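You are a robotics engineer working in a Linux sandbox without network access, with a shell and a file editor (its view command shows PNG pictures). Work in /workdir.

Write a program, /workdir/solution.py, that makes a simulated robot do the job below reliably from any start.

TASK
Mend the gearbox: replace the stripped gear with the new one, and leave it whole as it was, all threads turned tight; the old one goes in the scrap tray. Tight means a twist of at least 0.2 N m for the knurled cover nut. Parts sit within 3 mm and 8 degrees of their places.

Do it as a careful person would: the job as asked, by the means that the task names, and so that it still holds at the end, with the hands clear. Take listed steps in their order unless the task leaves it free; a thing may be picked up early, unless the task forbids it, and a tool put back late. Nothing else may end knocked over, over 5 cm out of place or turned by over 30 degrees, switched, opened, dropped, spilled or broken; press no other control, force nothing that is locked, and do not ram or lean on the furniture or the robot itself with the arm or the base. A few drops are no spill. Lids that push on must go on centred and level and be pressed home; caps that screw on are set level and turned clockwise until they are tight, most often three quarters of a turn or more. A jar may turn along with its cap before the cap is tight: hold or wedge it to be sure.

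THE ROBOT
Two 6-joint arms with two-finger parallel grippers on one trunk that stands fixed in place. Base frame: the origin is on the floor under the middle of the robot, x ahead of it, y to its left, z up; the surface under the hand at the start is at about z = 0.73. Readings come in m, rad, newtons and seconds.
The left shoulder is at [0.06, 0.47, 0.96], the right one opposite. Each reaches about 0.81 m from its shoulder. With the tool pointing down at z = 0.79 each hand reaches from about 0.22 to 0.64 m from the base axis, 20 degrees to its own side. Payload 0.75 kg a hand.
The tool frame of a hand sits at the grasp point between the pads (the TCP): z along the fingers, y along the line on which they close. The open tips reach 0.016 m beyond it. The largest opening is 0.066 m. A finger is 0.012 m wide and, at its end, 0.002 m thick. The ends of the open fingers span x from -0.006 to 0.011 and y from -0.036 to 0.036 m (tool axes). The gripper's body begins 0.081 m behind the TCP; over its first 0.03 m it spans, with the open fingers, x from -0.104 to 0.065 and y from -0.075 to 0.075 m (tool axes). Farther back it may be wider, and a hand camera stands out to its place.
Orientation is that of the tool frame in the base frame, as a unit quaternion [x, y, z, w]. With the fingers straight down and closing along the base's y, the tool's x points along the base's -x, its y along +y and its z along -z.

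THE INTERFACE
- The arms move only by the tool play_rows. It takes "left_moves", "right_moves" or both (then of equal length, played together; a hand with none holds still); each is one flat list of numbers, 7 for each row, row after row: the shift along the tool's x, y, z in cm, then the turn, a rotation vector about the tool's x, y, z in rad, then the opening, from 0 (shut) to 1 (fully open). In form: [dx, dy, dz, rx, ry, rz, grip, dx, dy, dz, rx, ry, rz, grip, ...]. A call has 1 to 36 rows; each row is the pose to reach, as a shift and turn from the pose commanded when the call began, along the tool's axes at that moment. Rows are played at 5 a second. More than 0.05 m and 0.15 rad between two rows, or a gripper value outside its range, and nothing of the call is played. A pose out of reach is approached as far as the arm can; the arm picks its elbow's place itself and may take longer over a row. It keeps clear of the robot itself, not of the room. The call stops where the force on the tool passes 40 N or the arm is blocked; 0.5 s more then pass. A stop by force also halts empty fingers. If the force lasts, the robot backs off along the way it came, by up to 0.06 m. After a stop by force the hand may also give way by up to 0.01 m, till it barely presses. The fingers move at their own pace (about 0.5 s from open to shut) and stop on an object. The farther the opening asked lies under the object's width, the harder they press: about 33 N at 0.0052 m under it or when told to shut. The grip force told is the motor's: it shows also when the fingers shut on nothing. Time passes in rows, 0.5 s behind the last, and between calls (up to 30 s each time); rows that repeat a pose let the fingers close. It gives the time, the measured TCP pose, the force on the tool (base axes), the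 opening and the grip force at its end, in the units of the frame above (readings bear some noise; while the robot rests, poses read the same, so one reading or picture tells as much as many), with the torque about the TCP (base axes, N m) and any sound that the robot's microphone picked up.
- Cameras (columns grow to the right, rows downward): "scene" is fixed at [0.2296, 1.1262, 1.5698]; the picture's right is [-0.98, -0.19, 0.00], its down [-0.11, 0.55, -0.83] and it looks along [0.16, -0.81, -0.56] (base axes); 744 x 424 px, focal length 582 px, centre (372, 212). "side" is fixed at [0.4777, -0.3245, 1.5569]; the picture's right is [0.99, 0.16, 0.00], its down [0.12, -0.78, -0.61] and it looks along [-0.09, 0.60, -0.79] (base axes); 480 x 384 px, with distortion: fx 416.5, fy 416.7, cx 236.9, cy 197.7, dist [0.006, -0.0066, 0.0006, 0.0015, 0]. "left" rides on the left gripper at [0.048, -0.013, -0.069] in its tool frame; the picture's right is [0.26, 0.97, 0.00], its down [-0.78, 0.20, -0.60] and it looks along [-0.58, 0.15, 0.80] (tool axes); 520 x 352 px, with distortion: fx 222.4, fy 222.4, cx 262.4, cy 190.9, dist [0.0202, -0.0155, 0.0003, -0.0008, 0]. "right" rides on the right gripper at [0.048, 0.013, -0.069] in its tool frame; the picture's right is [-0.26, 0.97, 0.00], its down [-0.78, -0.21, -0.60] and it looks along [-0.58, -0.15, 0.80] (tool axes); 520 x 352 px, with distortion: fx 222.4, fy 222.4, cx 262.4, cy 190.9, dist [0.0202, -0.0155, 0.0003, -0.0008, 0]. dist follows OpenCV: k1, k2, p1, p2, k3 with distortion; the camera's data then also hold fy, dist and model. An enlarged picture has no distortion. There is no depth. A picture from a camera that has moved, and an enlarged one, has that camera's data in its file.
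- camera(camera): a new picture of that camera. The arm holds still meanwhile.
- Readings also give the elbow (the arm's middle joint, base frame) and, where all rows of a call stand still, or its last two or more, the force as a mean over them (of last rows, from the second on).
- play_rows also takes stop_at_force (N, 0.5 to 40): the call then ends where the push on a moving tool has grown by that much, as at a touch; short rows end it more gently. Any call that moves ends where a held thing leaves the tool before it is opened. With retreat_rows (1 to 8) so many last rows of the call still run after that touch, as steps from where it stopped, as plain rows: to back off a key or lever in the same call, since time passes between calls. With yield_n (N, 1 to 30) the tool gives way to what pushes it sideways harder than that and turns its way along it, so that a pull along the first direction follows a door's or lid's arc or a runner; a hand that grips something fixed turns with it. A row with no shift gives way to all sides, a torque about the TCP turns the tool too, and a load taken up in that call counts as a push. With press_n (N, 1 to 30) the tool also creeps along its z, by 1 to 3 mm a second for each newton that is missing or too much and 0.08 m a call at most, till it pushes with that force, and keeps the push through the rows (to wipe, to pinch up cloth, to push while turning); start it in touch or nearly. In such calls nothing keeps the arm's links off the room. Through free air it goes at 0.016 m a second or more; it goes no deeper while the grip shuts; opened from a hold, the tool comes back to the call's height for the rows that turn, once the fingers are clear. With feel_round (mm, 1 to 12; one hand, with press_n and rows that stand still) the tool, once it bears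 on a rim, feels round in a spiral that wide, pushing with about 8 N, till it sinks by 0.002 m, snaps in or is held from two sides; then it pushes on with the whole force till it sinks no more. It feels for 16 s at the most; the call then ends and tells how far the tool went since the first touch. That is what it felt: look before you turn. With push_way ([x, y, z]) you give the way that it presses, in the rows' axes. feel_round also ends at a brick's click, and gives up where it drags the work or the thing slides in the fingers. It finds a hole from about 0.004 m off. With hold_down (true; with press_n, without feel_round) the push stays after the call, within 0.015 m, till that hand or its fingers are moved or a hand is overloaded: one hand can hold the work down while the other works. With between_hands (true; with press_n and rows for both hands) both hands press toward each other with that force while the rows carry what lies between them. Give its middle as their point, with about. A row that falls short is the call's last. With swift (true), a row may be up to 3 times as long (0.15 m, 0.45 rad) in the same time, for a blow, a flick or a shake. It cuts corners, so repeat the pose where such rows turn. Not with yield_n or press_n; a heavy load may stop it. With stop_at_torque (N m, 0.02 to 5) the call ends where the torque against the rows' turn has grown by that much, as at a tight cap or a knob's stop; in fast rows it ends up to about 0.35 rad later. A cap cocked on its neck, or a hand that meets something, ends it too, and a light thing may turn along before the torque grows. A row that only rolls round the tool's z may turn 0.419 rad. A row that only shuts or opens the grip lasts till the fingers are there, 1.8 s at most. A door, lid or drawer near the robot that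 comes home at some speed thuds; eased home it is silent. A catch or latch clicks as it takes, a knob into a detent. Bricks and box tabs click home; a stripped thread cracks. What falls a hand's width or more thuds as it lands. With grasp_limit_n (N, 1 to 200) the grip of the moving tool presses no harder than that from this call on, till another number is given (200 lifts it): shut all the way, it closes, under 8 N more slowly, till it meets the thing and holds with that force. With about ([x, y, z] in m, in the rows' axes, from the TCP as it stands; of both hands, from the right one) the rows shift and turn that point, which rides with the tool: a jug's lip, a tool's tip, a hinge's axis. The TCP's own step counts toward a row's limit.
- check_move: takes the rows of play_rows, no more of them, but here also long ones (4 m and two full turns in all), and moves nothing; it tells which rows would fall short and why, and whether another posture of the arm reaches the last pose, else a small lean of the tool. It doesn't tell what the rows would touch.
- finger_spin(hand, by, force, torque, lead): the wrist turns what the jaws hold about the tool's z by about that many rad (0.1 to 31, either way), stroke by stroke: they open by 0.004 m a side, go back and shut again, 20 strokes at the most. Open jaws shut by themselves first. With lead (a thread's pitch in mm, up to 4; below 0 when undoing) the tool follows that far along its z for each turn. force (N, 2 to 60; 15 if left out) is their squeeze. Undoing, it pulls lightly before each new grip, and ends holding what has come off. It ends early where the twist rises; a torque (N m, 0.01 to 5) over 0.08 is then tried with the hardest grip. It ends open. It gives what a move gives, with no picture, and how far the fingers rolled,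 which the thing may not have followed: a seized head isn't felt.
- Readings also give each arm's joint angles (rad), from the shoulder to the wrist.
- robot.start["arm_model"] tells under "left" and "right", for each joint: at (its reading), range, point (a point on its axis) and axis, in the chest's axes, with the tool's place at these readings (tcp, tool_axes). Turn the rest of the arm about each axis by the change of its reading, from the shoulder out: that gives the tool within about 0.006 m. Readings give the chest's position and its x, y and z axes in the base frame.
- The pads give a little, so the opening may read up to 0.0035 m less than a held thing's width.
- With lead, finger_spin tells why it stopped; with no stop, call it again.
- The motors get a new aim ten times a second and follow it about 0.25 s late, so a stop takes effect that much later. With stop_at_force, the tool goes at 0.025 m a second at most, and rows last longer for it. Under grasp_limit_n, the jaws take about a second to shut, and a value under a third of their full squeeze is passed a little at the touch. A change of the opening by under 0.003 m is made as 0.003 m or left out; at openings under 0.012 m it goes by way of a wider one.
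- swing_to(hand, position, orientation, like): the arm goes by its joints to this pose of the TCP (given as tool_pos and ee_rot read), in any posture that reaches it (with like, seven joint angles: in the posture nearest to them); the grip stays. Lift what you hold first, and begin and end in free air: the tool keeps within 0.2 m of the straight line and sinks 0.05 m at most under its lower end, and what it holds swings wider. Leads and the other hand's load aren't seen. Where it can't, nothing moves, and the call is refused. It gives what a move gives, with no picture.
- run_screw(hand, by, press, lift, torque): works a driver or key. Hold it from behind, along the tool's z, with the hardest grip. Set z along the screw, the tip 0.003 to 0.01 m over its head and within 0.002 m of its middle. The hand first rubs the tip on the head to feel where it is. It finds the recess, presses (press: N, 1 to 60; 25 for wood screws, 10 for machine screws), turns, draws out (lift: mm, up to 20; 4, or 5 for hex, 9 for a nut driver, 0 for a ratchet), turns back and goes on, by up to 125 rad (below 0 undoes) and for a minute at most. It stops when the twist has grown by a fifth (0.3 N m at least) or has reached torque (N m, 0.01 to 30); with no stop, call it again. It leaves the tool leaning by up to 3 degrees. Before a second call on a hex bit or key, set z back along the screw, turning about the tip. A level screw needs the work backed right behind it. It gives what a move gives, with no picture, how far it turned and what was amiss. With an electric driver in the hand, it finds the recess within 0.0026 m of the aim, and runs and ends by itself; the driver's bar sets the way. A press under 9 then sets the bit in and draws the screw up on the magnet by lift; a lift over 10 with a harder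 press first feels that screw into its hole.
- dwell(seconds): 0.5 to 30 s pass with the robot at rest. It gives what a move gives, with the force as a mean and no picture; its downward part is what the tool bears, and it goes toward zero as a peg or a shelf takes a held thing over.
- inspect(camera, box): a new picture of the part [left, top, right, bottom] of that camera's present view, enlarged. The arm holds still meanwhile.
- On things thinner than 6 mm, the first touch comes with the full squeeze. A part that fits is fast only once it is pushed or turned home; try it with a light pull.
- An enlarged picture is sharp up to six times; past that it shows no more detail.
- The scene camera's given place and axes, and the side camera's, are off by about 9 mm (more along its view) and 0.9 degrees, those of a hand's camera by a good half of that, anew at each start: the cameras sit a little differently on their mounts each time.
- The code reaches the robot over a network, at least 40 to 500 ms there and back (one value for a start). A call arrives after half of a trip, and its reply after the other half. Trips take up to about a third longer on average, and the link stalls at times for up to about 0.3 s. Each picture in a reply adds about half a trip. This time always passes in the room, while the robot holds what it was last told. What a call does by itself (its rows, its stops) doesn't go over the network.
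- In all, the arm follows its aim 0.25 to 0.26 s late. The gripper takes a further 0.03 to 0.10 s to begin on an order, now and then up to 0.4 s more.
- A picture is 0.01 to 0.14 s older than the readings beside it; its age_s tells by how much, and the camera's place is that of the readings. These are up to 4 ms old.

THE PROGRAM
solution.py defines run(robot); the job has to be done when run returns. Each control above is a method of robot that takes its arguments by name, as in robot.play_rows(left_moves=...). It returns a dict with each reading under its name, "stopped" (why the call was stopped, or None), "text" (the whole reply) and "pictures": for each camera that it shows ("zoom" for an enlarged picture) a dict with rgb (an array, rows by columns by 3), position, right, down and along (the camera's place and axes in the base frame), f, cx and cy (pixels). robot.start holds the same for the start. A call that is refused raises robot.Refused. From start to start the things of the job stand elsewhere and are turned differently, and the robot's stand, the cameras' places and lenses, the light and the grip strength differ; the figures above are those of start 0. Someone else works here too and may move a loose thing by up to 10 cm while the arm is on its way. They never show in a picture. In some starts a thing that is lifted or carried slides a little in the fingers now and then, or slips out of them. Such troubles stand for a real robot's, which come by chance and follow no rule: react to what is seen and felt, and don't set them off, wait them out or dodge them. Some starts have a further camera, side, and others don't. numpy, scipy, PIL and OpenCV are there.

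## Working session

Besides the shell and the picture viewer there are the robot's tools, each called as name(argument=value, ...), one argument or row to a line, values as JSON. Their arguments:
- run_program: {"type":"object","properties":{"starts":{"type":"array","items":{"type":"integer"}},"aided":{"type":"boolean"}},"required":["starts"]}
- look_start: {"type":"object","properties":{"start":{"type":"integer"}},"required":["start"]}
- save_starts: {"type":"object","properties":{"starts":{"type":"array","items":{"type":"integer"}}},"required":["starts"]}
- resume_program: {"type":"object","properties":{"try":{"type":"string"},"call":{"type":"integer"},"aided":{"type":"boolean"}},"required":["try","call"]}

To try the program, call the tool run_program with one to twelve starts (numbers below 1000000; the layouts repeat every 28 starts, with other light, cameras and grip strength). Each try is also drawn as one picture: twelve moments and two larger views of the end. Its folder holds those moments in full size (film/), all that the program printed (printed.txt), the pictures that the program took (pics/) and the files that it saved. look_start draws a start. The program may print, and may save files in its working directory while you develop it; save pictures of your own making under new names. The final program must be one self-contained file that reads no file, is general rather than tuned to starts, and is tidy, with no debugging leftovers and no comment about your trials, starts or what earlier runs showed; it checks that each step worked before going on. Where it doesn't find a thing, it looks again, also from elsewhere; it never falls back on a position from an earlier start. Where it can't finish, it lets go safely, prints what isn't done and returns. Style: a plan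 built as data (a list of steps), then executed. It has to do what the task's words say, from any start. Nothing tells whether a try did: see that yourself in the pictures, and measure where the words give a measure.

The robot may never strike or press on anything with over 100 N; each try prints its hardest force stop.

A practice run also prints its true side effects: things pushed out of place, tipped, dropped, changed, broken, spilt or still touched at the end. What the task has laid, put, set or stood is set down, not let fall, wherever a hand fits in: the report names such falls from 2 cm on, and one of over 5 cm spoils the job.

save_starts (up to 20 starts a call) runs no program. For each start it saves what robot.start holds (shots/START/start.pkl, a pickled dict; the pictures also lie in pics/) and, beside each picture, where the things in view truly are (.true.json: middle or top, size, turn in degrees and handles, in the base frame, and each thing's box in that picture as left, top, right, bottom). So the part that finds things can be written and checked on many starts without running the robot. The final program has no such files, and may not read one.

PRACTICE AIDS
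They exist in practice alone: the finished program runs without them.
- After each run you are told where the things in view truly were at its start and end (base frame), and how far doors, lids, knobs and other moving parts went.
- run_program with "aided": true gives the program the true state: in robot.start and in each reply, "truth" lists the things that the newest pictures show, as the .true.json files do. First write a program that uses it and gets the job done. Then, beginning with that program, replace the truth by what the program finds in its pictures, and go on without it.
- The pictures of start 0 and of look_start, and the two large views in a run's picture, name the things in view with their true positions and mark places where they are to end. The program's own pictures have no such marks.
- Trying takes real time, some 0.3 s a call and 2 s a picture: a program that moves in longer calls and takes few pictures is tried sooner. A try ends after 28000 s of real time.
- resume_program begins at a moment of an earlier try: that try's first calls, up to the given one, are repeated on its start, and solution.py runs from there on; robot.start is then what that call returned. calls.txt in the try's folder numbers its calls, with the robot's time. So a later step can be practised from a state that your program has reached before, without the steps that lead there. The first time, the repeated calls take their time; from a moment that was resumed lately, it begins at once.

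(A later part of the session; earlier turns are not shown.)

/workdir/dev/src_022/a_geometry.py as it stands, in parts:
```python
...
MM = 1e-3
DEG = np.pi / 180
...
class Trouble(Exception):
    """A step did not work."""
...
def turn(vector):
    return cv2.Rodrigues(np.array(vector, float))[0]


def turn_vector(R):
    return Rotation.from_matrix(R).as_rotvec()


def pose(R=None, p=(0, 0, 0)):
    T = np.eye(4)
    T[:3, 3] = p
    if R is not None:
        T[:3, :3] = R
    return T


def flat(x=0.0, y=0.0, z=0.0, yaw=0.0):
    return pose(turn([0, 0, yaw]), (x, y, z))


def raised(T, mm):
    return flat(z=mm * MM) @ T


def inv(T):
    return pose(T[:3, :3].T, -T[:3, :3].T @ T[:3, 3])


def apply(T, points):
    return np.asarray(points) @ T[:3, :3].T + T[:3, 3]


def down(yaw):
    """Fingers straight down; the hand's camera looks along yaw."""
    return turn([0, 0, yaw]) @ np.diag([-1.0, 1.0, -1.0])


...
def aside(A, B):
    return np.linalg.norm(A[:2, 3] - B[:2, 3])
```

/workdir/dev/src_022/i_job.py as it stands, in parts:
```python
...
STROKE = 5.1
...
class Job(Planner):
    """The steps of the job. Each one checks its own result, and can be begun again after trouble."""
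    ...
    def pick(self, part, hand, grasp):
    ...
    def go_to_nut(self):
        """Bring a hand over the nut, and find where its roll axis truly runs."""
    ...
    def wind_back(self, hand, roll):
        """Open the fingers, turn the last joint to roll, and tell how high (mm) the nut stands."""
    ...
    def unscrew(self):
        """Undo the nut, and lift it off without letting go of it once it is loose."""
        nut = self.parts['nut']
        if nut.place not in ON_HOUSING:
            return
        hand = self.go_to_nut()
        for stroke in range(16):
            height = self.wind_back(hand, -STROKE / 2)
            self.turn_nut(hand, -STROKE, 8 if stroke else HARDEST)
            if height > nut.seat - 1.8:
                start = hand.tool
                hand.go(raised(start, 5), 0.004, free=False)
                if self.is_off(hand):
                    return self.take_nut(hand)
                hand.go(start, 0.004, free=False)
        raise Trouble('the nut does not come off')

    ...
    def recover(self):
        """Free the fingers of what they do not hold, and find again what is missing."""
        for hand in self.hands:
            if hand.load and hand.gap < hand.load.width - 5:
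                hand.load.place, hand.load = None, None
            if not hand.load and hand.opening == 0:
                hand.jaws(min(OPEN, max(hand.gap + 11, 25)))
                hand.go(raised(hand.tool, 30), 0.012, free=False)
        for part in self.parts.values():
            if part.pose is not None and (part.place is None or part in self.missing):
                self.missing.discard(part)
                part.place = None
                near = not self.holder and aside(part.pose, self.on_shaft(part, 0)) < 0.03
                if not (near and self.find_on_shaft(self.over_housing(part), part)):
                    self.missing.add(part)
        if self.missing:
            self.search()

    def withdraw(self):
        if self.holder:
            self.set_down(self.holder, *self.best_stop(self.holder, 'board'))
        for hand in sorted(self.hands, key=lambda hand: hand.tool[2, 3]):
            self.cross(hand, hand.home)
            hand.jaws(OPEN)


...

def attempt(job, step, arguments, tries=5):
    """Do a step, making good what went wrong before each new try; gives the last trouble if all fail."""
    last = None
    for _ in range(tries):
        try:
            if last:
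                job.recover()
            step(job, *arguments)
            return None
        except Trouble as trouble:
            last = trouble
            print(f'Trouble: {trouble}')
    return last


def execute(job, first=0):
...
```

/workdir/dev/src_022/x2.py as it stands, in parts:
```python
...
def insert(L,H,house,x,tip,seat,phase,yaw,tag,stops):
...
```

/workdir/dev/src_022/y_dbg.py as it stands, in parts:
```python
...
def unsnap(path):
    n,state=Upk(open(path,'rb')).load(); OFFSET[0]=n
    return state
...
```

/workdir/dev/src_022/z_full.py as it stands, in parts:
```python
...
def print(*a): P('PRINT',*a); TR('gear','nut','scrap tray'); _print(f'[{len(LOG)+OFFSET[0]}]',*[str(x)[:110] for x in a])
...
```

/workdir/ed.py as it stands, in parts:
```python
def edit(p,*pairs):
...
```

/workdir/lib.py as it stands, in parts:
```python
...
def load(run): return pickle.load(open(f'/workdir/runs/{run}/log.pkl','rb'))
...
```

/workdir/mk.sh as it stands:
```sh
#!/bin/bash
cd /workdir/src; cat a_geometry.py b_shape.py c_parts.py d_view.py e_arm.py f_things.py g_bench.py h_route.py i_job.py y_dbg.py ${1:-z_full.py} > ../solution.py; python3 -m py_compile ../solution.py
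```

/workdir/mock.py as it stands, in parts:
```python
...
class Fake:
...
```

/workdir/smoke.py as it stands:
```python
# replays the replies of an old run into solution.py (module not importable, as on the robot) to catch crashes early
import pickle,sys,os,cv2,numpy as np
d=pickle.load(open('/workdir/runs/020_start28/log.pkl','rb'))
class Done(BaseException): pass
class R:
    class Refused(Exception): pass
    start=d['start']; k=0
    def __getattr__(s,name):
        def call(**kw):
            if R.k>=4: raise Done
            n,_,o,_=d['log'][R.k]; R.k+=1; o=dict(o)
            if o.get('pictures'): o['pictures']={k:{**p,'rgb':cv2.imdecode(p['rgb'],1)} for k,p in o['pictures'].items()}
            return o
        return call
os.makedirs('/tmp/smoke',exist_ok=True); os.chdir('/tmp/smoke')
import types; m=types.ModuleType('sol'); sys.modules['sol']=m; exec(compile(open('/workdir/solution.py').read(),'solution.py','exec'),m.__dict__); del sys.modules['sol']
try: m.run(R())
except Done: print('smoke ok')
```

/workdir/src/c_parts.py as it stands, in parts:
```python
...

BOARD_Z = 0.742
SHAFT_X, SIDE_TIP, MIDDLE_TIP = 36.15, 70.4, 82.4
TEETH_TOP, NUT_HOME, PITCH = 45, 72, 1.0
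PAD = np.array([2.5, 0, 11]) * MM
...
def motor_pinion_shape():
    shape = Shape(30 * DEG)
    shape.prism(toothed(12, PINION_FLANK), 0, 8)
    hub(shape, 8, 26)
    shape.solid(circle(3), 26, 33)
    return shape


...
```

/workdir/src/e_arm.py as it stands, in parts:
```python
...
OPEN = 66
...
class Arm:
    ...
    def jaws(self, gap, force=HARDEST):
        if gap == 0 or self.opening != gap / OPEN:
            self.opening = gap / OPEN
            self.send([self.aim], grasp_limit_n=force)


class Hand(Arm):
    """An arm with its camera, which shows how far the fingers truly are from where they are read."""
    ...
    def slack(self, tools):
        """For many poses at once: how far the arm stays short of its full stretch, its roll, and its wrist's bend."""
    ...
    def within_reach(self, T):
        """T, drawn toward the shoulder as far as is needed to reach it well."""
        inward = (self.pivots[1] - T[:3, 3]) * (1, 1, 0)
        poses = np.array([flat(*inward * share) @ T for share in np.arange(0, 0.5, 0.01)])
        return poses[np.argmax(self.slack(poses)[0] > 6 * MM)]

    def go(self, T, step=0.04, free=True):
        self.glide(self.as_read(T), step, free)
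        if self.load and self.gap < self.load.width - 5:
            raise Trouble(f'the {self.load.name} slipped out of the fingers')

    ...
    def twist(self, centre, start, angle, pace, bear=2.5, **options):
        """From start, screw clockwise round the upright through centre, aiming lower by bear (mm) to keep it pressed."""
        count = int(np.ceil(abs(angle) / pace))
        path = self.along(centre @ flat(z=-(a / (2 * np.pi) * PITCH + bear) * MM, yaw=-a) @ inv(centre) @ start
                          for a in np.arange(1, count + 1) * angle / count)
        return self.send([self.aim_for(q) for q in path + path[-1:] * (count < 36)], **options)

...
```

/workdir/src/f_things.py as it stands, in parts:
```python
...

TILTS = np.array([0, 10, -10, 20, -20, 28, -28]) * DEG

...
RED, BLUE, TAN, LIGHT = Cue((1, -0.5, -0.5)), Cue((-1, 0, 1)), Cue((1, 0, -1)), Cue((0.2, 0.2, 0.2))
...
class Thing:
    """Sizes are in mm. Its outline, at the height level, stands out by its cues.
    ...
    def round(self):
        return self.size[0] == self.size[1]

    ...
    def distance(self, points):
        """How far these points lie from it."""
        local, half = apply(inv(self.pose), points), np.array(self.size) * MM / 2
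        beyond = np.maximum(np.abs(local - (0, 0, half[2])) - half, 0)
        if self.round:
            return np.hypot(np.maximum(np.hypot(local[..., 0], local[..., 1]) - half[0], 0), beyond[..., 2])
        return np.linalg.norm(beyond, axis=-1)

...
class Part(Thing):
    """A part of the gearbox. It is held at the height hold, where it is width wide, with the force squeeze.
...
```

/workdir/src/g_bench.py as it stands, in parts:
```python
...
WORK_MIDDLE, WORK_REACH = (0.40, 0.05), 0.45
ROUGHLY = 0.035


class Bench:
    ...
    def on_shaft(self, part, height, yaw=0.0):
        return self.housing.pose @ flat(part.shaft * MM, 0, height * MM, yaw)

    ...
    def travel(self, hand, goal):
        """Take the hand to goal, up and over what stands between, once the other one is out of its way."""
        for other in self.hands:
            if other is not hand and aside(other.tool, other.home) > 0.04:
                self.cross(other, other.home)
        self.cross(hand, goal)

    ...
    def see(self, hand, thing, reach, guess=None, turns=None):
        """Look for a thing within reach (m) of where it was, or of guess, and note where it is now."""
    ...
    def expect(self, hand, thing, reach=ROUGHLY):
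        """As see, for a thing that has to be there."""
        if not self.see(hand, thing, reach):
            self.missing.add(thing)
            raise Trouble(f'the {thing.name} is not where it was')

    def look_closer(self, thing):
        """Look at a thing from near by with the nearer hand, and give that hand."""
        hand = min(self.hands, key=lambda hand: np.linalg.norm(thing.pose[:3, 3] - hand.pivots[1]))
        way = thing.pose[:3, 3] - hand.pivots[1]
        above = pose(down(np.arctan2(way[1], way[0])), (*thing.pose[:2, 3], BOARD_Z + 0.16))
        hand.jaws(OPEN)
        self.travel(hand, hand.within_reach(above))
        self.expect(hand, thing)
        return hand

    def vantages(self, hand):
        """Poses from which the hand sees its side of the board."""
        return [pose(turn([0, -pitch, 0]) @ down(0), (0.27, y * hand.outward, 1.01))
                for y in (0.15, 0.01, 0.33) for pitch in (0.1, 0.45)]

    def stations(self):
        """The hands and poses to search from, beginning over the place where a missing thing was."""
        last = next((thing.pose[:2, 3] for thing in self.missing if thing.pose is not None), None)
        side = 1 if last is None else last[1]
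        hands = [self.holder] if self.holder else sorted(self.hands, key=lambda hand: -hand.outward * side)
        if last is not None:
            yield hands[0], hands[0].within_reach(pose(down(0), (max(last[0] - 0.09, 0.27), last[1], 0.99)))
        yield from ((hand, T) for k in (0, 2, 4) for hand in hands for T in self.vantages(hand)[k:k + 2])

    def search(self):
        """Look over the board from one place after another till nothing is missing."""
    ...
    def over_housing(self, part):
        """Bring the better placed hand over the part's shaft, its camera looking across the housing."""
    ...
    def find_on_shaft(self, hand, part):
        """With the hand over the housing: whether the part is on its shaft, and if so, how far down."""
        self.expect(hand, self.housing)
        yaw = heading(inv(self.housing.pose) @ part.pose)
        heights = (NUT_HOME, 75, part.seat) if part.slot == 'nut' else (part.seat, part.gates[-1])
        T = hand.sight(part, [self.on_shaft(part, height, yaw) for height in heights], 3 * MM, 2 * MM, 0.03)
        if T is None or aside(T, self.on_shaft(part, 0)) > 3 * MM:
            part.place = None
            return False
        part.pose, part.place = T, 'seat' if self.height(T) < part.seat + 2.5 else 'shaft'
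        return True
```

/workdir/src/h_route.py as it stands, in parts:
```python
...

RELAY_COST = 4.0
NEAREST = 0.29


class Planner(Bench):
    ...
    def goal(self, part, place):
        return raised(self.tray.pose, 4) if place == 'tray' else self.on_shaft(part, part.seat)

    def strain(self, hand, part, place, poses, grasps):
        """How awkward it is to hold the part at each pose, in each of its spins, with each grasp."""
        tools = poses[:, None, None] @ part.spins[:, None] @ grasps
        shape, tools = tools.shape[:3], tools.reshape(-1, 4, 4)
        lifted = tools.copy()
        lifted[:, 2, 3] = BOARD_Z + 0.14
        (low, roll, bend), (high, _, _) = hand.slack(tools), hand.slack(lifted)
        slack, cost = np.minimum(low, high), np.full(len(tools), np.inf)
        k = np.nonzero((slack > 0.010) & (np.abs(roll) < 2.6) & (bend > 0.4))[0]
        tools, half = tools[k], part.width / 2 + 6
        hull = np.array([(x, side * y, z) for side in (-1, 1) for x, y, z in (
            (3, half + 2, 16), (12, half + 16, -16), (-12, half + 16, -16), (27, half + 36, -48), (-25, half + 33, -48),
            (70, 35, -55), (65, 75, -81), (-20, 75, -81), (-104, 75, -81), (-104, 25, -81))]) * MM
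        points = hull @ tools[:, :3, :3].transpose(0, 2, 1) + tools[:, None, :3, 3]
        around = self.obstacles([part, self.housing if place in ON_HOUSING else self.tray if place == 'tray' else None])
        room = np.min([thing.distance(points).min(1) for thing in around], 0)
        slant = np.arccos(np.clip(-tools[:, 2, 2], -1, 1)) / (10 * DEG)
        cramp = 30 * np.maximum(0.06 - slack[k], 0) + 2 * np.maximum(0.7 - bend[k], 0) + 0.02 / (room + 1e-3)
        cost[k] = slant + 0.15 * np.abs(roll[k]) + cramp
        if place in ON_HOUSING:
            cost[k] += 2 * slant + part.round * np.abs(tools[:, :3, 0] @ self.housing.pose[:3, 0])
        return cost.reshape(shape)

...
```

```bash
cd /workdir && grep "SNAP 6" runs/023_start84/log.txt && cat > src/x8.py <<'EOF'
def work(robot):
    job,k=unsnap('/workdir/runs/023_start84/snap_6.pkl')
    part=Part('motor pinion',(27,27,26),8,(TAN,),motor_pinion_shape(),slot='pinion',shaft=-SHAFT_X)
    part.pose=job.on_shaft(part,37)
    def lift(hand,part,rise):
        hand.twist(part.pose,hand.tool,1.2,0.1,bear=0)
        hand.jaws(25); hand.go(raised(hand.tool,50),0.012)
    job.lift=lift
    job.pick(part,job.hands[0],pose(down(0),(0,0,.0244))@flat(*-PAD))
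    job.withdraw()
EOF
./mk.sh x8.py
```

```text
[160] SNAP 6 160
```

resume_program(
  try="023_start84",
  call=160,
  aided=true,
)

```text
start 84: the program ran to its end; ended at 374 s after 18 calls; force stops 0; side effects: none; picture: runs/024_start84/film.png
truly, at the start (base frame, m): gearbox housing middle [0.387, 0.246, 0.783], turned -117.0 degrees; gear cover middle [0.387, 0.246, 0.81], turned -117.0 degrees; motor pinion middle [0.403, 0.278, 0.792], turned -117.0 degrees; new gear middle [0.4, 0.11, 0.755], turned -79.0 degrees; output gear middle [0.371, 0.214, 0.792], turned -117.0 degrees; knurled cover nut middle [0.387, 0.246, 0.821], turned -117.0 degrees; stripped gear middle [0.387, 0.246, 0.792], turned -117.0 degrees; scrap top [0.433, -0.005, 0.746], turned 132.0 degrees; scrap tray middle [0.433, -0.005, 0.753], turned 132.0 degrees; grey project board middle [0.439, 0.17, 0.736], turned -93.0 degrees; servo horn pack middle [0.47, 0.62, 0.738], turned -12.0 degrees
truly, at the end (base frame, m): gearbox housing middle [0.387, 0.246, 0.783], turned -117.0 degrees; gear cover middle [0.541, 0.265, 0.746], turned -94.0 degrees; motor pinion middle [0.404, 0.278, 0.792], turned -162.0 degrees; new gear middle [0.4, 0.11, 0.755], turned -79.0 degrees; output gear middle [0.371, 0.213, 0.792], turned -124.0 degrees; knurled cover nut middle [0.492, 0.427, 0.749], turned -109.0 degrees; stripped gear middle [0.387, 0.246, 0.792], turned -97.0 degrees; scrap top [0.433, -0.005, 0.746], turned 132.0 degrees; servo horn pack middle [0.47, 0.62, 0.738], turned -12.0 degrees; grey project board middle [0.44, 0.17, 0.736], turned -93.0 degrees; brown mailer right inner wall middle [0.397, 0.716, 0.731], turned to 0.0 degrees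 (shut 90.0, open 0.0)
truly, parts that move: brown mailer right inner wall turns from 90 (shut) to 0 (open) degrees: 0 at the start, 0 to 0 on the way, 0 at the end; brown mailer right wall top turns from 90 (shut) to 0 (open) degrees: 0 at the start, 0 to 0 on the way, 0 at the end; brown mailer right outer wall turns from 90 (shut) to 0 (open) degrees: -0 at the start, -0 to -0 on the way, -0 at the end; brown mailer right back ear turns from 90 (shut) to 0 (open) degrees: 0 at the start, 0 to 0 on the way, 0 at the end
```

```bash
cd /workdir && ./mk.sh && cat > t30.py <<'EOF'
import pickle,glob,sys,numpy as np,collections
keys=collections.Counter()
for run in sorted(glob.glob(sys.argv[1])):
    d=pickle.load(open(run+'/log.pkl','rb')); tr={t['name']:t for t in d['start'].get('truth') or []}
    L=d['log']
    def at(i):
        t=dict(tr0)
        for n,kw,o,x in L[:i]:
            for u in o.get('truth') or []: t[u['name']]=u
        return t
    tr0=tr
    for i,(n,kw,o,x) in enumerate(L):
        for k,v in o.items():
            if not k.startswith(('left_','right_','chest','text','pictures','truth','left joints','right joints')) and k not in('t','stopped') and v is not None and 'of its own' not in k: keys[(k[:50],str(v)[:60] if 'sound' in k or 'heard' in k else '')]+=1
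        if 'left the tool' in (o.get('stopped') or ''):
            side='left' if 'left_moves' in kw else 'right'
            a,b=at(i),at(i+7); p=np.array(o[side+'_tool_pos'])
            nm=min((k for k in a if k in('gear cover','new gear','output gear','stripped gear','knurled cover nut')),key=lambda k:np.linalg.norm(np.array(a[k]['centre'])-(L[i-1][2].get(side+'_tool_pos') or L[i-2][2].get(side+'_tool_pos') or p))+abs(a[k]['foot_top_z'][1]-p[2])*.3)
            f=lambda t:(np.round(np.array(t['centre'][:2])*1e3).tolist(),round(t['foot_top_z'][0]*1e3-742),t.get('tilt'))
            print(run[5:],i+1,nm,'before',f(a[nm]),'tool',np.round((p-(0,0,.742))*1e3),o['stopped'][11:17],'after',f(b[nm]))
for k,v in keys.most_common(): print(v,k)
EOF
python3 t30.py 'runs/02[023]_start*'
```

```text
022_start67 184 output gear before ([328.0, 114.0], 89, 1) tool [462. 260. 128.] row 12 after ([446.0, 240.0], 0, 0)
022_start73 172 output gear before ([430.0, 61.0], 37, 0) tool [433.  65.  85.] row 8  after ([431.0, 61.0], 37, 0)
022_start73 354 gear cover before ([314.0, 186.0], 18, 0) tool [315. 195. 115.] row 9  after ([315.0, 187.0], 0, 0)
022_start76 179 output gear before ([329.0, 82.0], 60, 1) tool [333.  83. 112.] row 8  after ([329.0, 82.0], 37, 0)
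022_start76 196 output gear before ([328.0, 82.0], 49, 0) tool [332.  83. 100.] row 7  after ([328.0, 82.0], 37, 0)
022_start76 319 new gear before ([406.0, -17.0], 18, 0) tool [404. -13. 138.] row 11 after ([401.0, -46.0], 0, 0)
022_start77 321 output gear before ([295.0, 268.0], 9, 0) tool [298. 267.  54.] row 7  after ([296.0, 269.0], 0, 0)
023_start81 177 output gear before ([311.0, 148.0], 37, 0) tool [311. 142.  81.] row 7  after ([311.0, 148.0], 37, 0)
023_start85 441 knurled cover nut before ([325.0, 142.0], 72, 0) tool [315. 133.  95.] row 35 after ([325.0, 142.0], 72, 0)
261 ('stops so far', '')
5 ('stopped in row 33 (left hand)', '')
5 ('stopped in row 8 (left hand)', '')
4 ('stopped in row 35 (left hand)', '')
3 ('stopped in row 6 (left hand)', '')
3 ('stopped in row 11 (left hand)', '')
3 ('stopped in row 36 (left hand)', '')
3 ('stopped in row 7 (left hand)', '')
2 ('stopped in row 22 (left hand)', '')
2 ('stopped in row 12 (left hand)', '')
2 ('stopped in row 9 (left hand)', '')
1 ('stopped in row 10 (left hand)', '')
1 ('stopped in row 32 (left hand)', '')
1 ('stopped in row 34 (right hand)', '')
1 ('stopped in row 21 (left hand)', '')
1 ('stopped in row 4 (left hand)', '')
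1 ('stopped in row 5 (left hand)', '')
1 ('stopped in row 29 (left hand)', '')
1 ('stopped in row 34 (left hand)', '')
1 ('stopped in row 3 (left hand)', '')
```

```bash
cd /workdir && cat > t31.py <<'EOF'
import pickle,glob,sys,re,collections
c=collections.Counter(); ex={}
for run in sorted(glob.glob(sys.argv[1])):
    try: d=pickle.load(open(run+'/log.pkl','rb'))
    except Exception: continue
    for i,(n,kw,o,x) in enumerate(d['log']):
        for l in o.get('text','').split('\n'):
            m=re.search(r'thud|crack|click|sound|heard|out of reach|fell short|fall short|itself|blocked',l)
            if m: c[m.group(0)]+=1; ex.setdefault(m.group(0),[]).append((run[5:],i+1,l[:260]))
print(c)
for k,v in ex.items():
    for e in v[:2]+v[-2:]: print(e)
EOF
python3 t31.py 'runs/0[12]*_start*'
```

```text
Counter({'out of reach': 2})
('018_start19', 268, "left hand out of reach, approached as far as the arm can: row 5 (row 5: the arm would meet the robot's body; short by 0.013 m and 0.0 rad)")
('018_start3', 289, "left hand out of reach, approached as far as the arm can: row 2 (row 2: the arm would meet the robot's body; short by 0.004 m and 0.0 rad)")
('018_start19', 268, "left hand out of reach, approached as far as the arm can: row 5 (row 5: the arm would meet the robot's body; short by 0.013 m and 0.0 rad)")
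('018_start3', 289, "left hand out of reach, approached as far as the arm can: row 2 (row 2: the arm would meet the robot's body; short by 0.004 m and 0.0 rad)")
```

```bash
cd /workdir && cat > src/x9.py <<'EOF'
def work(robot):
    job=Job(robot); out=[]
    for hand in job.hands[:1]:
      for z in (0.76,):
        for y in (-0.05,0.05,0.15,0.25,0.35,0.45):
            for yaw in range(-150,181,30):
                xs=np.arange(0.33,0.10,-0.01)
                Ts=[pose(down(yaw*DEG),(x,y,z)) for x in xs]
                if abs(hand.slack(np.array(Ts))[1]).max()>2.9: continue
                mid=pose(down(yaw*DEG/2),(0.3,(y+.42)/2,0.95))
                rows=[]
                for T in [mid,raised(Ts[0],100)]+Ts:
                    step=inv(hand.read)@T; rows+=[*100*step[:3,3],*turn_vector(step[:3,:3]),1.0]
                try: r=robot.check_move(left_moves=[float(v) for v in rows]); out.append((y,yaw,z,r['text']))
                except robot.Refused as e: out.append((y,yaw,z,'REF '+str(e)))
    pickle.dump(out,open('cm.pkl','wb'))
    TXT.clear()
EOF
./mk.sh x9.py; python3 - <<'EOF'
import pickle,numpy as np
from scipy.spatial.transform import Rotation as R
for run,n in (('018_start19',268),('018_start3',289)):
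    d=pickle.load(open(f'/workdir/runs/{run}/log.pkl','rb')); o=d['log'][n-1][2]
    print(o['left_tool_pos'],np.round(R.from_quat(o['left_ee_rot']).as_matrix()[:,[0,2]].T,2).tolist(),o['left_joint angles'],o['left_elbow'])
EOF
```

```text
[0.2214, 0.4088, 0.813] [[-0.65, -0.75, 0.13], [-0.09, -0.09, -0.99]] [0.234, -0.115, 0.0, 2.695, 0.187, 0.637, 0.937] [0.0843, 0.4641, 1.265]
[0.2273, 0.1565, 0.7648] [[0.21, 0.97, -0.09], [-0.01, -0.09, -1.0]] [1.052, 0.403, 0.0, 2.145, 0.103, 0.52, -0.82] [0.146, 0.3201, 1.212]
```

run_program(
  starts=[0],
  aided=true,
)

```text
start 0: the program ran to its end; ended at 27 s after 59 calls; force stops 0; side effects: none; picture: runs/025_start0/film.png
truly, at the start (base frame, m): gearbox housing middle [0.387, 0.246, 0.783], turned -117.0 degrees; gear cover middle [0.387, 0.246, 0.81], turned -117.0 degrees; motor pinion middle [0.403, 0.278, 0.792], turned -117.0 degrees; new gear middle [0.4, 0.11, 0.755], turned -79.0 degrees; output gear middle [0.371, 0.214, 0.792], turned -117.0 degrees; knurled cover nut middle [0.387, 0.246, 0.821], turned -117.0 degrees; stripped gear middle [0.387, 0.246, 0.792], turned -117.0 degrees; scrap top [0.433, -0.005, 0.746], turned 132.0 degrees; scrap tray middle [0.433, -0.005, 0.753], turned 132.0 degrees; grey project board middle [0.439, 0.17, 0.736], turned -93.0 degrees; servo horn pack middle [0.47, 0.62, 0.738], turned -12.0 degrees
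truly, at the end (base frame, m): gearbox housing middle [0.387, 0.246, 0.783], turned -117.0 degrees; gear cover middle [0.387, 0.246, 0.81], turned -117.0 degrees; motor pinion middle [0.403, 0.278, 0.792], turned -117.0 degrees; new gear middle [0.4, 0.11, 0.755], turned -79.0 degrees; output gear middle [0.371, 0.214, 0.792], turned -117.0 degrees; knurled cover nut middle [0.387, 0.246, 0.821], turned -117.0 degrees; stripped gear middle [0.387, 0.246, 0.792], turned -117.0 degrees; scrap top [0.433, -0.005, 0.746], turned 132.0 degrees; scrap tray middle [0.433, -0.005, 0.753], turned 132.0 degrees; grey project board middle [0.439, 0.17, 0.736], turned -93.0 degrees; servo horn pack middle [0.47, 0.62, 0.738], turned -12.0 degrees
```

```bash
cd /workdir && ./mk.sh && python3 - <<'EOF'
import pickle,re,numpy as np
out=pickle.load(open('/workdir/runs/025_start0/cm.pkl','rb'))
print(out[14][3][:700])
tab={}
for y,yaw,z,t in out:
    m=re.findall(r'row (\d+): ([^;]*);',t)
    tab.setdefault(y,[]).append(f"{yaw}:{round(33-(int(m[0][0])-3))}{'B' if 'body' in m[0][1] else m[0][1][:8]}" if m else f'{yaw}:'+t[:5])
for y,v in tab.items(): print(y,*v)
EOF
```

```text
left hand would fall short: row 2, 3, 4, 5, 6, 7, 8, 9, 10, 11, 12, 13, 14, 15, 16, 17, 18, 19, 20, 21, 22, 23, 24, 25 (row 2: the arm would meet the other arm; short by 0.129 m and 0.157 rad; no clear posture reaches the last pose from here)
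-0.05 -150:34the arm  -120:34the arm  -90:34the arm  -60:34the arm  -30:34the arm  0:34the arm  30:34the arm  60:34the arm  150:34the arm  180:34the arm 
0.05 -150:34the arm  -120:34the arm  -90:34the arm  -60:34the arm  -30:34the arm  0:34the arm  30:34the arm  60:34the arm  150:34the arm  180:34the arm 
0.15 -150:22B -120:23B -90:24B -60:23B -30:22B 0:22B 30:22B 60:24B 150:34joint 6  180:19B
0.25 -150:22B -120:24B -90:24B -60:24B -30:22B 0:22B 30:22B 60:24B 180:19B
0.35 -150:22B -120:24B -90:24B -60:24B -30:22B 0:22B 30:22B 60:24B 90:24B 180:20B
0.45 -150:25B -120:24B -90:24B -60:24B -30:22B 0:22B 30:22B 60:24B 90:24B 120:24B
```

```bash
cd /workdir && cat > /tmp/e5.py <<'EOF'
import sys; sys.path.insert(0,'/workdir')
from ed import edit
edit('g_bench.py',("ROUGHLY = 0.035\n","ROUGHLY = 0.035\nTRUNK_FRONT, NEAREST = 0.17, 0.29\n"),
(("    def look_closer(self, thing):","    def vantages"),'''    def overhead(self, hand, x, y, height, yaw):
        """A pose of the hand over this point; close to the trunk, it stays farther out and looks back."""
        back = np.clip(NEAREST - x, 0, 0.1)
        return hand.within_reach(pose(turn([0, 4 * back, 0]) @ down(yaw), (max(x, NEAREST), y, BOARD_Z + height)))

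    def look_closer(self, thing):
        """Look at a thing from near by with the nearer hand, and give that hand."""
        hand = min(self.hands, key=lambda hand: np.linalg.norm(thing.pose[:3, 3] - hand.pivots[1]))
        way = thing.pose[:3, 3] - hand.pivots[1]
        hand.jaws(OPEN)
        self.travel(hand, self.overhead(hand, *thing.pose[:2, 3], 0.16, np.arctan2(way[1], way[0])))
        self.expect(hand, thing)
        return hand

'''),
("hands[0].within_reach(pose(down(0), (max(last[0] - 0.09, 0.27), last[1], 0.99)))","self.overhead(hands[0], last[0] - 0.09, last[1], 0.25, 0)"),
('''        part.pose, part.place = T, 'seat' if self.height(T) < part.seat + 2.5 else 'shaft'
        return True
''','''        part.pose, part.place = T, 'seat' if self.height(T) < part.seat + 2.5 else 'shaft'
        return True

    def find_dropped(self, part):
        """Whether a part that got lost over its shaft or over the tray lies there."""
        if aside(part.pose, self.on_shaft(part, 0)) < 0.03:
            return self.find_on_shaft(self.over_housing(part), part)
        if aside(part.pose, self.tray.pose) < 0.07:
            hand, last = self.look_closer(self.tray), part.pose
            if self.see(hand, part, ROUGHLY, raised(self.tray.pose, TRAY_FLOOR)) and aside(part.pose, self.tray.pose) < 0.045:
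                part.place = 'tray'
                return True
            part.pose = last
        return False
'''))
edit('c_parts.py',("BOARD_Z = 0.742\n","BOARD_Z, TRAY_FLOOR = 0.742, 4\n"))
edit('h_route.py',("RELAY_COST = 4.0\nNEAREST = 0.29\n","""RELAY_COST = 4.0
GRIPPER_RIM = np.array([(65, 0, -100), (30, 80, -100), (30, -80, -100), (-25, 80, -100), (-25, -80, -100)]) * MM
"""),
("raised(self.tray.pose, 4)","raised(self.tray.pose, TRAY_FLOOR)"),
("""        k = np.nonzero((slack > 0.010) & (np.abs(roll) < 2.6) & (bend > 0.4))[0]
""","""        ahead = (tools[:, 0, :3] @ GRIPPER_RIM.T).min(1) + tools[:, 0, 3] - TRUNK_FRONT
        k = np.nonzero((slack > 0.010) & (np.abs(roll) < 2.6) & (bend > 0.4) & (ahead > -0.005))[0]
"""),
("cost[k] = slant + 0.15 * np.abs(roll[k]) + cramp","cost[k] = slant + 0.15 * np.abs(roll[k]) + cramp + 200 * np.maximum(0.02 - ahead[k], 0)"))
edit('i_job.py',("""                near = not self.holder and aside(part.pose, self.on_shaft(part, 0)) < 0.03
                if not (near and self.find_on_shaft(self.over_housing(part), part)):
""","""                if self.holder or not self.find_dropped(part):
"""),("arguments, tries=5)","arguments, tries=8)"),
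("""        hand = self.go_to_nut()
        for _ in range(12):
            height = self.wind_back(hand, STROKE / 2)
""","""        hand, heights = self.go_to_nut(), [np.inf] * 4
        for _ in range(14):
            height = self.wind_back(hand, STROKE / 2)
            heights.append(height)
            if height > max(heights[-5] - 0.8, NUT_HOME + 2):
                self.unscrew()
                raise Trouble('the nut does not run down its thread')
"""))
EOF
python3 /tmp/e5.py && ./mk.sh && python3 smoke.py 2>&1 | tail -1 && python3 mock.py 0 3 5 2>&1 | grep -v mended; cat mock.py | head -70
```

```text
smoke ok
0 334 112 828 4s >(0.43,0.43) | L cov >(0.54,0.26) | L out >(0.51,0.41) | L/10 str >tray | L new >S | L out >S | L cov >S | L nut >S
3 339 112 861 4s >(0.30,0.19) | L cov >(0.29,0.06) | L out >(0.31,0.26) | R/28 str >tray | R/28 new >S | L out >S | L cov >S | L nut >S
5 354 117 870 4s >(0.37,0.35) | L cov >(0.43,0.18) | L out >(0.31,0.31) | L/10 str >tray | R new >(0.30,-0.01) | L new >S | L out >S | L cov >S | L nut >S
import json,pickle,glob,time,sys
src=''.join(open(f).read() for f in sorted(glob.glob('/workdir/src/[a-i]_*.py')))
exec(src)
SAG_PER_REACH*=0; PLAY_PER_REACH*=0
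def DBG(*a): pass
def P(*a): pass
def show(*a): pass
def STEP(*a): pass
class Fake:
    class Refused(Exception): pass
    def __init__(s,n):
        s.start=pickle.load(open(f'shots/{n}/start.pkl','rb')); s.arm={k:Arm(s,k) for k in('left','right')}
        s.cmd={k:a.read for k,a in s.arm.items()}; s.q={k:a.q for k,a in s.arm.items()}; s.gap={k:66 for k in s.arm}; s.held={k:None for k in s.arm}
        tr={}
        for f in glob.glob(f'shots/{n}/pics/*.true.json'):
            for t in json.load(open(f))['things']: tr[t['name']]=t
        tp=lambda t:flat(*t['centre'][:2],BOARD_Z,np.radians(t['yaw']))
        H=s.H=tp(tr['gearbox housing'])
        s.T={'housing':H,'new gear':tp(tr['new gear']),'scrap tray':tp(tr['scrap tray']) if 'scrap tray' in tr else flat(.36,-.08,BOARD_Z),'board':tp(tr['grey project board']) if 'grey project board' in tr else flat(.37,.17,BOARD_Z,-1.57),
          'nut':H@flat(z=.072),'cover':H@flat(z=.064),'output gear':H@flat(.03615,0,.037),'stripped gear':H@flat(z=.037),'motor pinion':H@flat(-.03615,0,.037)}
        s.parts={p.name:p for p in gearbox_parts()}; s.calls=0; s.t=0; s.free=False; s.pics=0
    def play_rows(s,left_moves=None,right_moves=None,**o):
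        k='left' if left_moves else 'right'; rows=np.reshape(left_moves or right_moves,(-1,7)); A=s.arm[k]; s.calls+=1; s.t+=len(rows)*.2+.8
        prev=base=s.cmd[k]; stopped=None; tz=0
        for r in rows:
            T=base@pose(turn(r[3:6]),r[:3]/100); d,a=apart(prev,T); v=turn_vector((inv(prev)@T)[:3,:3])
            if d>.05 or a>(0.419 if np.hypot(*v[:2])<.01 else .15): raise s.Refused(f'row {d} {a}')
            q=A.solve(T,s.q[k]); assert q is not None and (q>A.limits[:,0]).all() and (q<A.limits[:,1]).all(),('IK',k,q,T[:3,3])
            s.q[k]=q; prev=T
            if s.held[k] and s.held[k][0]=='nut' and not s.free:
                s.T['nut']=raised(s.T['nut'],-v[2]/2/np.pi); h=(s.T['nut'][2,3]-BOARD_Z)/MM
                if h>78: s.T['nut']=raised(s.T['nut'],78-h)
                if h<72:
                    s.T['nut']=raised(s.T['nut'],72-h); tz=.35
                    if 'stop_at_torque' in o: stopped='torque'; break
        s.cmd[k]=T; real=T
        if s.held[k]:
            n,g=s.held[k]; p=s.parts[n]; W=T@g
            if n=='nut' and not s.free:
                if s.T['nut'][2,3]>BOARD_Z+.0779 and W[2,3]>s.T['nut'][2,3]+.002: s.free=True
                else: real=flat(z=s.T['nut'][2,3]-W[2,3])@T
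            if n!='nut' or s.free:
                floor=BOARD_Z+MM*(p.seat if aside(W,s.H)<.045 else 4 if aside(W,s.T['scrap tray'])<.03 else 0)
                real=flat(z=max(0,floor-W[2,3]))@T; s.T[n]=real@g
        if rows[-1,6]>0:
            s.gap[k]=rows[-1,6]*66
            if s.held[k] and s.held[k][0]=='nut' and aside(s.T['nut'],s.H)<.004: s.free=False
            s.held[k]=None
        elif not s.held[k]:
            s.gap[k]=0
            for n,p in s.parts.items():
                if np.linalg.norm(apply(s.T[n],UP*p.hold*MM)-apply(T,PAD))<.006: s.held[k]=(n,inv(T)@s.T[n]); s.gap[k]=p.width-1
        q=A.solve(real,s.q[k]); Q=np.insert(q*A.mirror,2,0)
        return {'stopped':stopped,k+'_joint angles':Q,k+'_tool_pos':real[:3,3],k+'_grip_width':s.gap[k]*MM,k+'_ft_torque':[0,0,tz],k+'_force':[0,0,0]}
def sight(h,thing,guesses,reach,*a,**k):
    F.pics+=1; T=F.T[thing.name]
    return T if min(apart(T,g)[0] for g in guesses)<reach+.006 else None
def view(h,*a,**k): F.pics+=1; return type('V',(),{})()
Hand.sight=sight; Hand.view=view; Hand.calibrate=lambda h:None
Thing.spot=lambda t,views,c,r,height=0,under=0:[(F.T[t.name],.9)]
def note_gearbox(s,v):
    for p in s.parts.values():
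        if p.place=='seat': p.pose=F.T[p.name]
Bench.note_gearbox=note_gearbox
pk=Job.pick; sd=Job.set_down; mt=Job.mount
tl=lambda T:f'{(np.pi-tilt(T))/DEG:.0f}'.replace('0','',1) if np.pi-tilt(T)<.02 else f'/{(np.pi-tilt(T))/DEG:.0f}'
def pick(s,p,h,g): OUT.append(f'| {h.side[0].upper()}{tl(p.pose@g)} {p.name[:3]}'); pk(s,p,h,g)
def set_down(s,h,pl,T): OUT.append(f'>{"tray" if pl=="tray" else "(%.2f,%.2f)"%tuple(T[:2,3])}'); sd(s,h,pl,T)
def mount(s,h,T): OUT.append('>S'); mt(s,h,T)
Job.pick,Job.set_down,Job.mount=pick,set_down,mount
```

```bash
cd /workdir && sed -n '71,100p' mock.py; ls shots | tr '\n' ' '
```

```text
for n in map(int,sys.argv[1:]):
    F=Fake(n); OUT=[]; t0=time.time(); job=Job(F)
    for h in job.hands: h.sag*=0; h.play*=0; h.aim=h.read
    try: execute(job)
    except AssertionError as e: print(e,[h.q for h in job.hands])
    print(n,F.calls,F.pics,round(F.t),f'{time.time()-t0:.0f}s',' '.join(OUT))
0 1 10 11 12 13 14 15 16 17 18 19 2 20 21 22 23 24 25 26 27 3 4 5 6 7 8 9 
```

```bash
cd /workdir && cat > mock2.py <<'EOF'
# the mock with a mover: every part on the board is moved (once per pick, with some chance) when the hand sets out for it
import sys
args=sys.argv[1:]; sys.argv=sys.argv[:1]
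exec(open('mock.py').read())
def view(h,*a,**k): F.pics+=1; return type('V',(),{'block':lambda *a:None})()
Hand.view=view
def things(but):
    out=[Thing('h',(152,70,87),pose=F.H),Thing('t',(85,110,22),pose=F.T['scrap tray'])]
    return out+[Thing(n,p.size,pose=F.T[n]) for n,p in F.parts.items() if n!=but and F.T[n][2,3]<BOARD_Z+.003]
def move(p):
    for _ in range(200):
        a=rng.uniform(0,6.28); T=flat(*rng.uniform(.05,.1)*np.array([np.cos(a),np.sin(a)]))@F.T[p.name]@flat(yaw=rng.uniform(-.5,.5))
        span=(p.size[0]-p.size[1])/2*MM; pts=T[:3,3]+np.linspace(-span,span,5)[:,None]*T[:3,0]; r=p.size[1]/2*MM
        loc=apply(inv(F.T['board']),pts)
        if (np.abs(loc[:,0])<.32-r).all() and (np.abs(loc[:,1])<.16-r).all() and min(t.distance(pts).min() for t in things(p.name))>r+.01:
            F.T[p.name]=T; OUT.append('MOVED(%.2f,%.2f)'%tuple(T[:2,3])); return
pk2=Job.pick
def pick(s,p,h,g):
    if p.place=='board' and p.name not in moved and rng.random()<.5: moved.add(p.name); move(p)
    pk2(s,p,h,g)
Job.pick=pick
said=[]
_p=print
def print(*a): said.append(' '.join(map(str,a)))
for n in map(int,args[1:]):
    rng=np.random.default_rng(n+1000*int(args[0])); moved=set(); said.clear()
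    F=Fake(n); OUT=[]; job=Job(F)
    for h in job.hands: h.sag*=0; h.play*=0; h.aim=h.read
    try: execute(job)
    except AssertionError as e: said.append(str(e)[:80])
    ok='mended' in said[-1]
    _p(n,'ok' if ok else 'FAIL '+said[-1][:70]+' '+' '.join(OUT[-4:]),[s[9:40] for s in said[:-1] if 'not where' not in s][:2],flush=True)
EOF
(python3 mock2.py 1 $(seq 0 13) > /tmp/a.txt 2>&1 &) ; python3 mock2.py 1 $(seq 14 27) > /tmp/b.txt 2>&1; sleep 15; cat /tmp/a.txt /tmp/b.txt | grep -v "ok \[\]"
```

```text
10 FAIL Gave up (no hand can bring the cover to its place). Not done: fit the  | L out >S MOVED(0.25,0.27) | L cov ['no hand can bring the cover to ', 'no hand can bring the cover to ']
13 FAIL Gave up (no hand can bring the new gear to its place). Not done: fit t | R str >tray MOVED(0.58,0.00) | R/10 new ['no hand can bring the new gear ', 'no hand can bring the new gear ']
```

```bash
cd /workdir && cat > t32.py <<'EOF'
import pickle,glob,sys,numpy as np
n_runs=0
for run in sorted(glob.glob(sys.argv[1])):
    try: d=pickle.load(open(run+'/log.pkl','rb'))
    except Exception: continue
    tr={t['name']:t for t in d['start'].get('truth') or []}; n_runs+=1; near={}
    for i,(n,kw,o,x) in enumerate(d['log']):
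        for k,t in tr.items():
            for s in('left','right'):
                if o.get(s+'_tool_pos') and o[s+'_grip_width']<.039 and o[s+'_grip_force']>3 and np.linalg.norm(np.array(o[s+'_tool_pos'])-t['centre'])<.045: near[k]=i
        for t in o.get('truth') or []:
            k=t['name']
            if k in tr:
                a,b=np.array(tr[k]['centre']),np.array(t['centre'])
                if np.linalg.norm(a-b)>.015 and abs(a[2]-b[2])<.002 and (b[2]<.77 or 'housing' in k) and i-near.get(k,-99)>6: print(run[5:],i+1,k,a[:2],b[:2],round(np.linalg.norm(a-b)*1e3),t['yaw']-tr[k]['yaw'])
            tr[k]=t
print(n_runs)
EOF
python3 t32.py 'runs/0[12][0-9]_start*'
```

```text
Traceback (most recent call last):
  File "/workdir/t32.py", line 14, in <module>
    a,b=np.array(tr[k]['centre']),np.array(t['centre'])
                 ~~~~~^^^^^^^^^^
KeyError: 'centre'
```

```bash
cd /workdir && sed -i "s/tr={t\['name'\]:t for t in d\['start'\].get('truth') or \[\]}; n_runs/tr={t['name']:t for t in d['start'].get('truth') or [] if 'centre' in t}; n_runs/; s/            k=t\['name'\]/            k=t['name']\n            if 'centre' not in t: continue/" t32.py && python3 t32.py 'runs/0[12][0-9]_start*'
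```

```text
017_start0 271 output gear [0.367 0.415] [0.406 0.362] 66 4.0
018_start0 175 gearbox housing [0.388 0.244] [0.388 0.259] 15 -4.0
020_start32 331 knurled cover nut [0.434 0.379] [0.34  0.408] 98 -17.0
020_start54 231 new gear [ 0.49  -0.116] [ 0.467 -0.069] 52 2.0
022_start67 222 stripped gear [ 0.31  -0.047] [ 0.275 -0.009] 52 1.0
022_start77 230 stripped gear [0.291 0.005] [ 0.267 -0.06 ] 69 0.0
023_start79 227 stripped gear [0.361 0.056] [0.378 0.081] 30 -2.0
023_start81 252 stripped gear [0.312 0.016] [0.232 0.038] 83 5.0
70
```

```bash
cd /workdir && cat > /tmp/e6.py <<'EOF'
import sys; sys.path.insert(0,'/workdir')
from ed import edit
edit('f_things.py',("28, -28])","28, -28, 36, -36])"))
edit('g_bench.py',("""        if aside(part.pose, self.on_shaft(part, 0)) < 0.03:
            return self.find_on_shaft(self.over_housing(part), part)
        if aside(part.pose, self.tray.pose) < 0.07:
""","""        if aside(part.pose, self.on_shaft(part, 0)) < 0.05:
            return self.find_on_shaft(self.over_housing(part), part)
        if aside(part.pose, self.tray.pose) < 0.07 and all(other.place != 'tray' for other in self.parts.values()):
"""))
edit('i_job.py',("""            if hand.load and hand.gap < hand.load.width - 5:
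                hand.load.place, hand.load = None, None
""","""            if hand.load:
                hand.jaws(0, hand.load.squeeze)
                if hand.gap < hand.load.width - 5:
                    hand.load.place, hand.load = None, None
"""))
EOF
python3 /tmp/e6.py && ./mk.sh && python3 smoke.py 2>&1 | tail -1 && (python3 mock.py $(seq 0 13) > /tmp/a.txt 2>&1 &) ; python3 mock.py $(seq 14 27) > /tmp/b.txt 2>&1; sleep 12; cat /tmp/a.txt /tmp/b.txt | grep -c mended;  cat /tmp/a.txt /tmp/b.txt | grep "/36\|Trouble\|Gave\|Error"
```

```text
smoke ok
28
```

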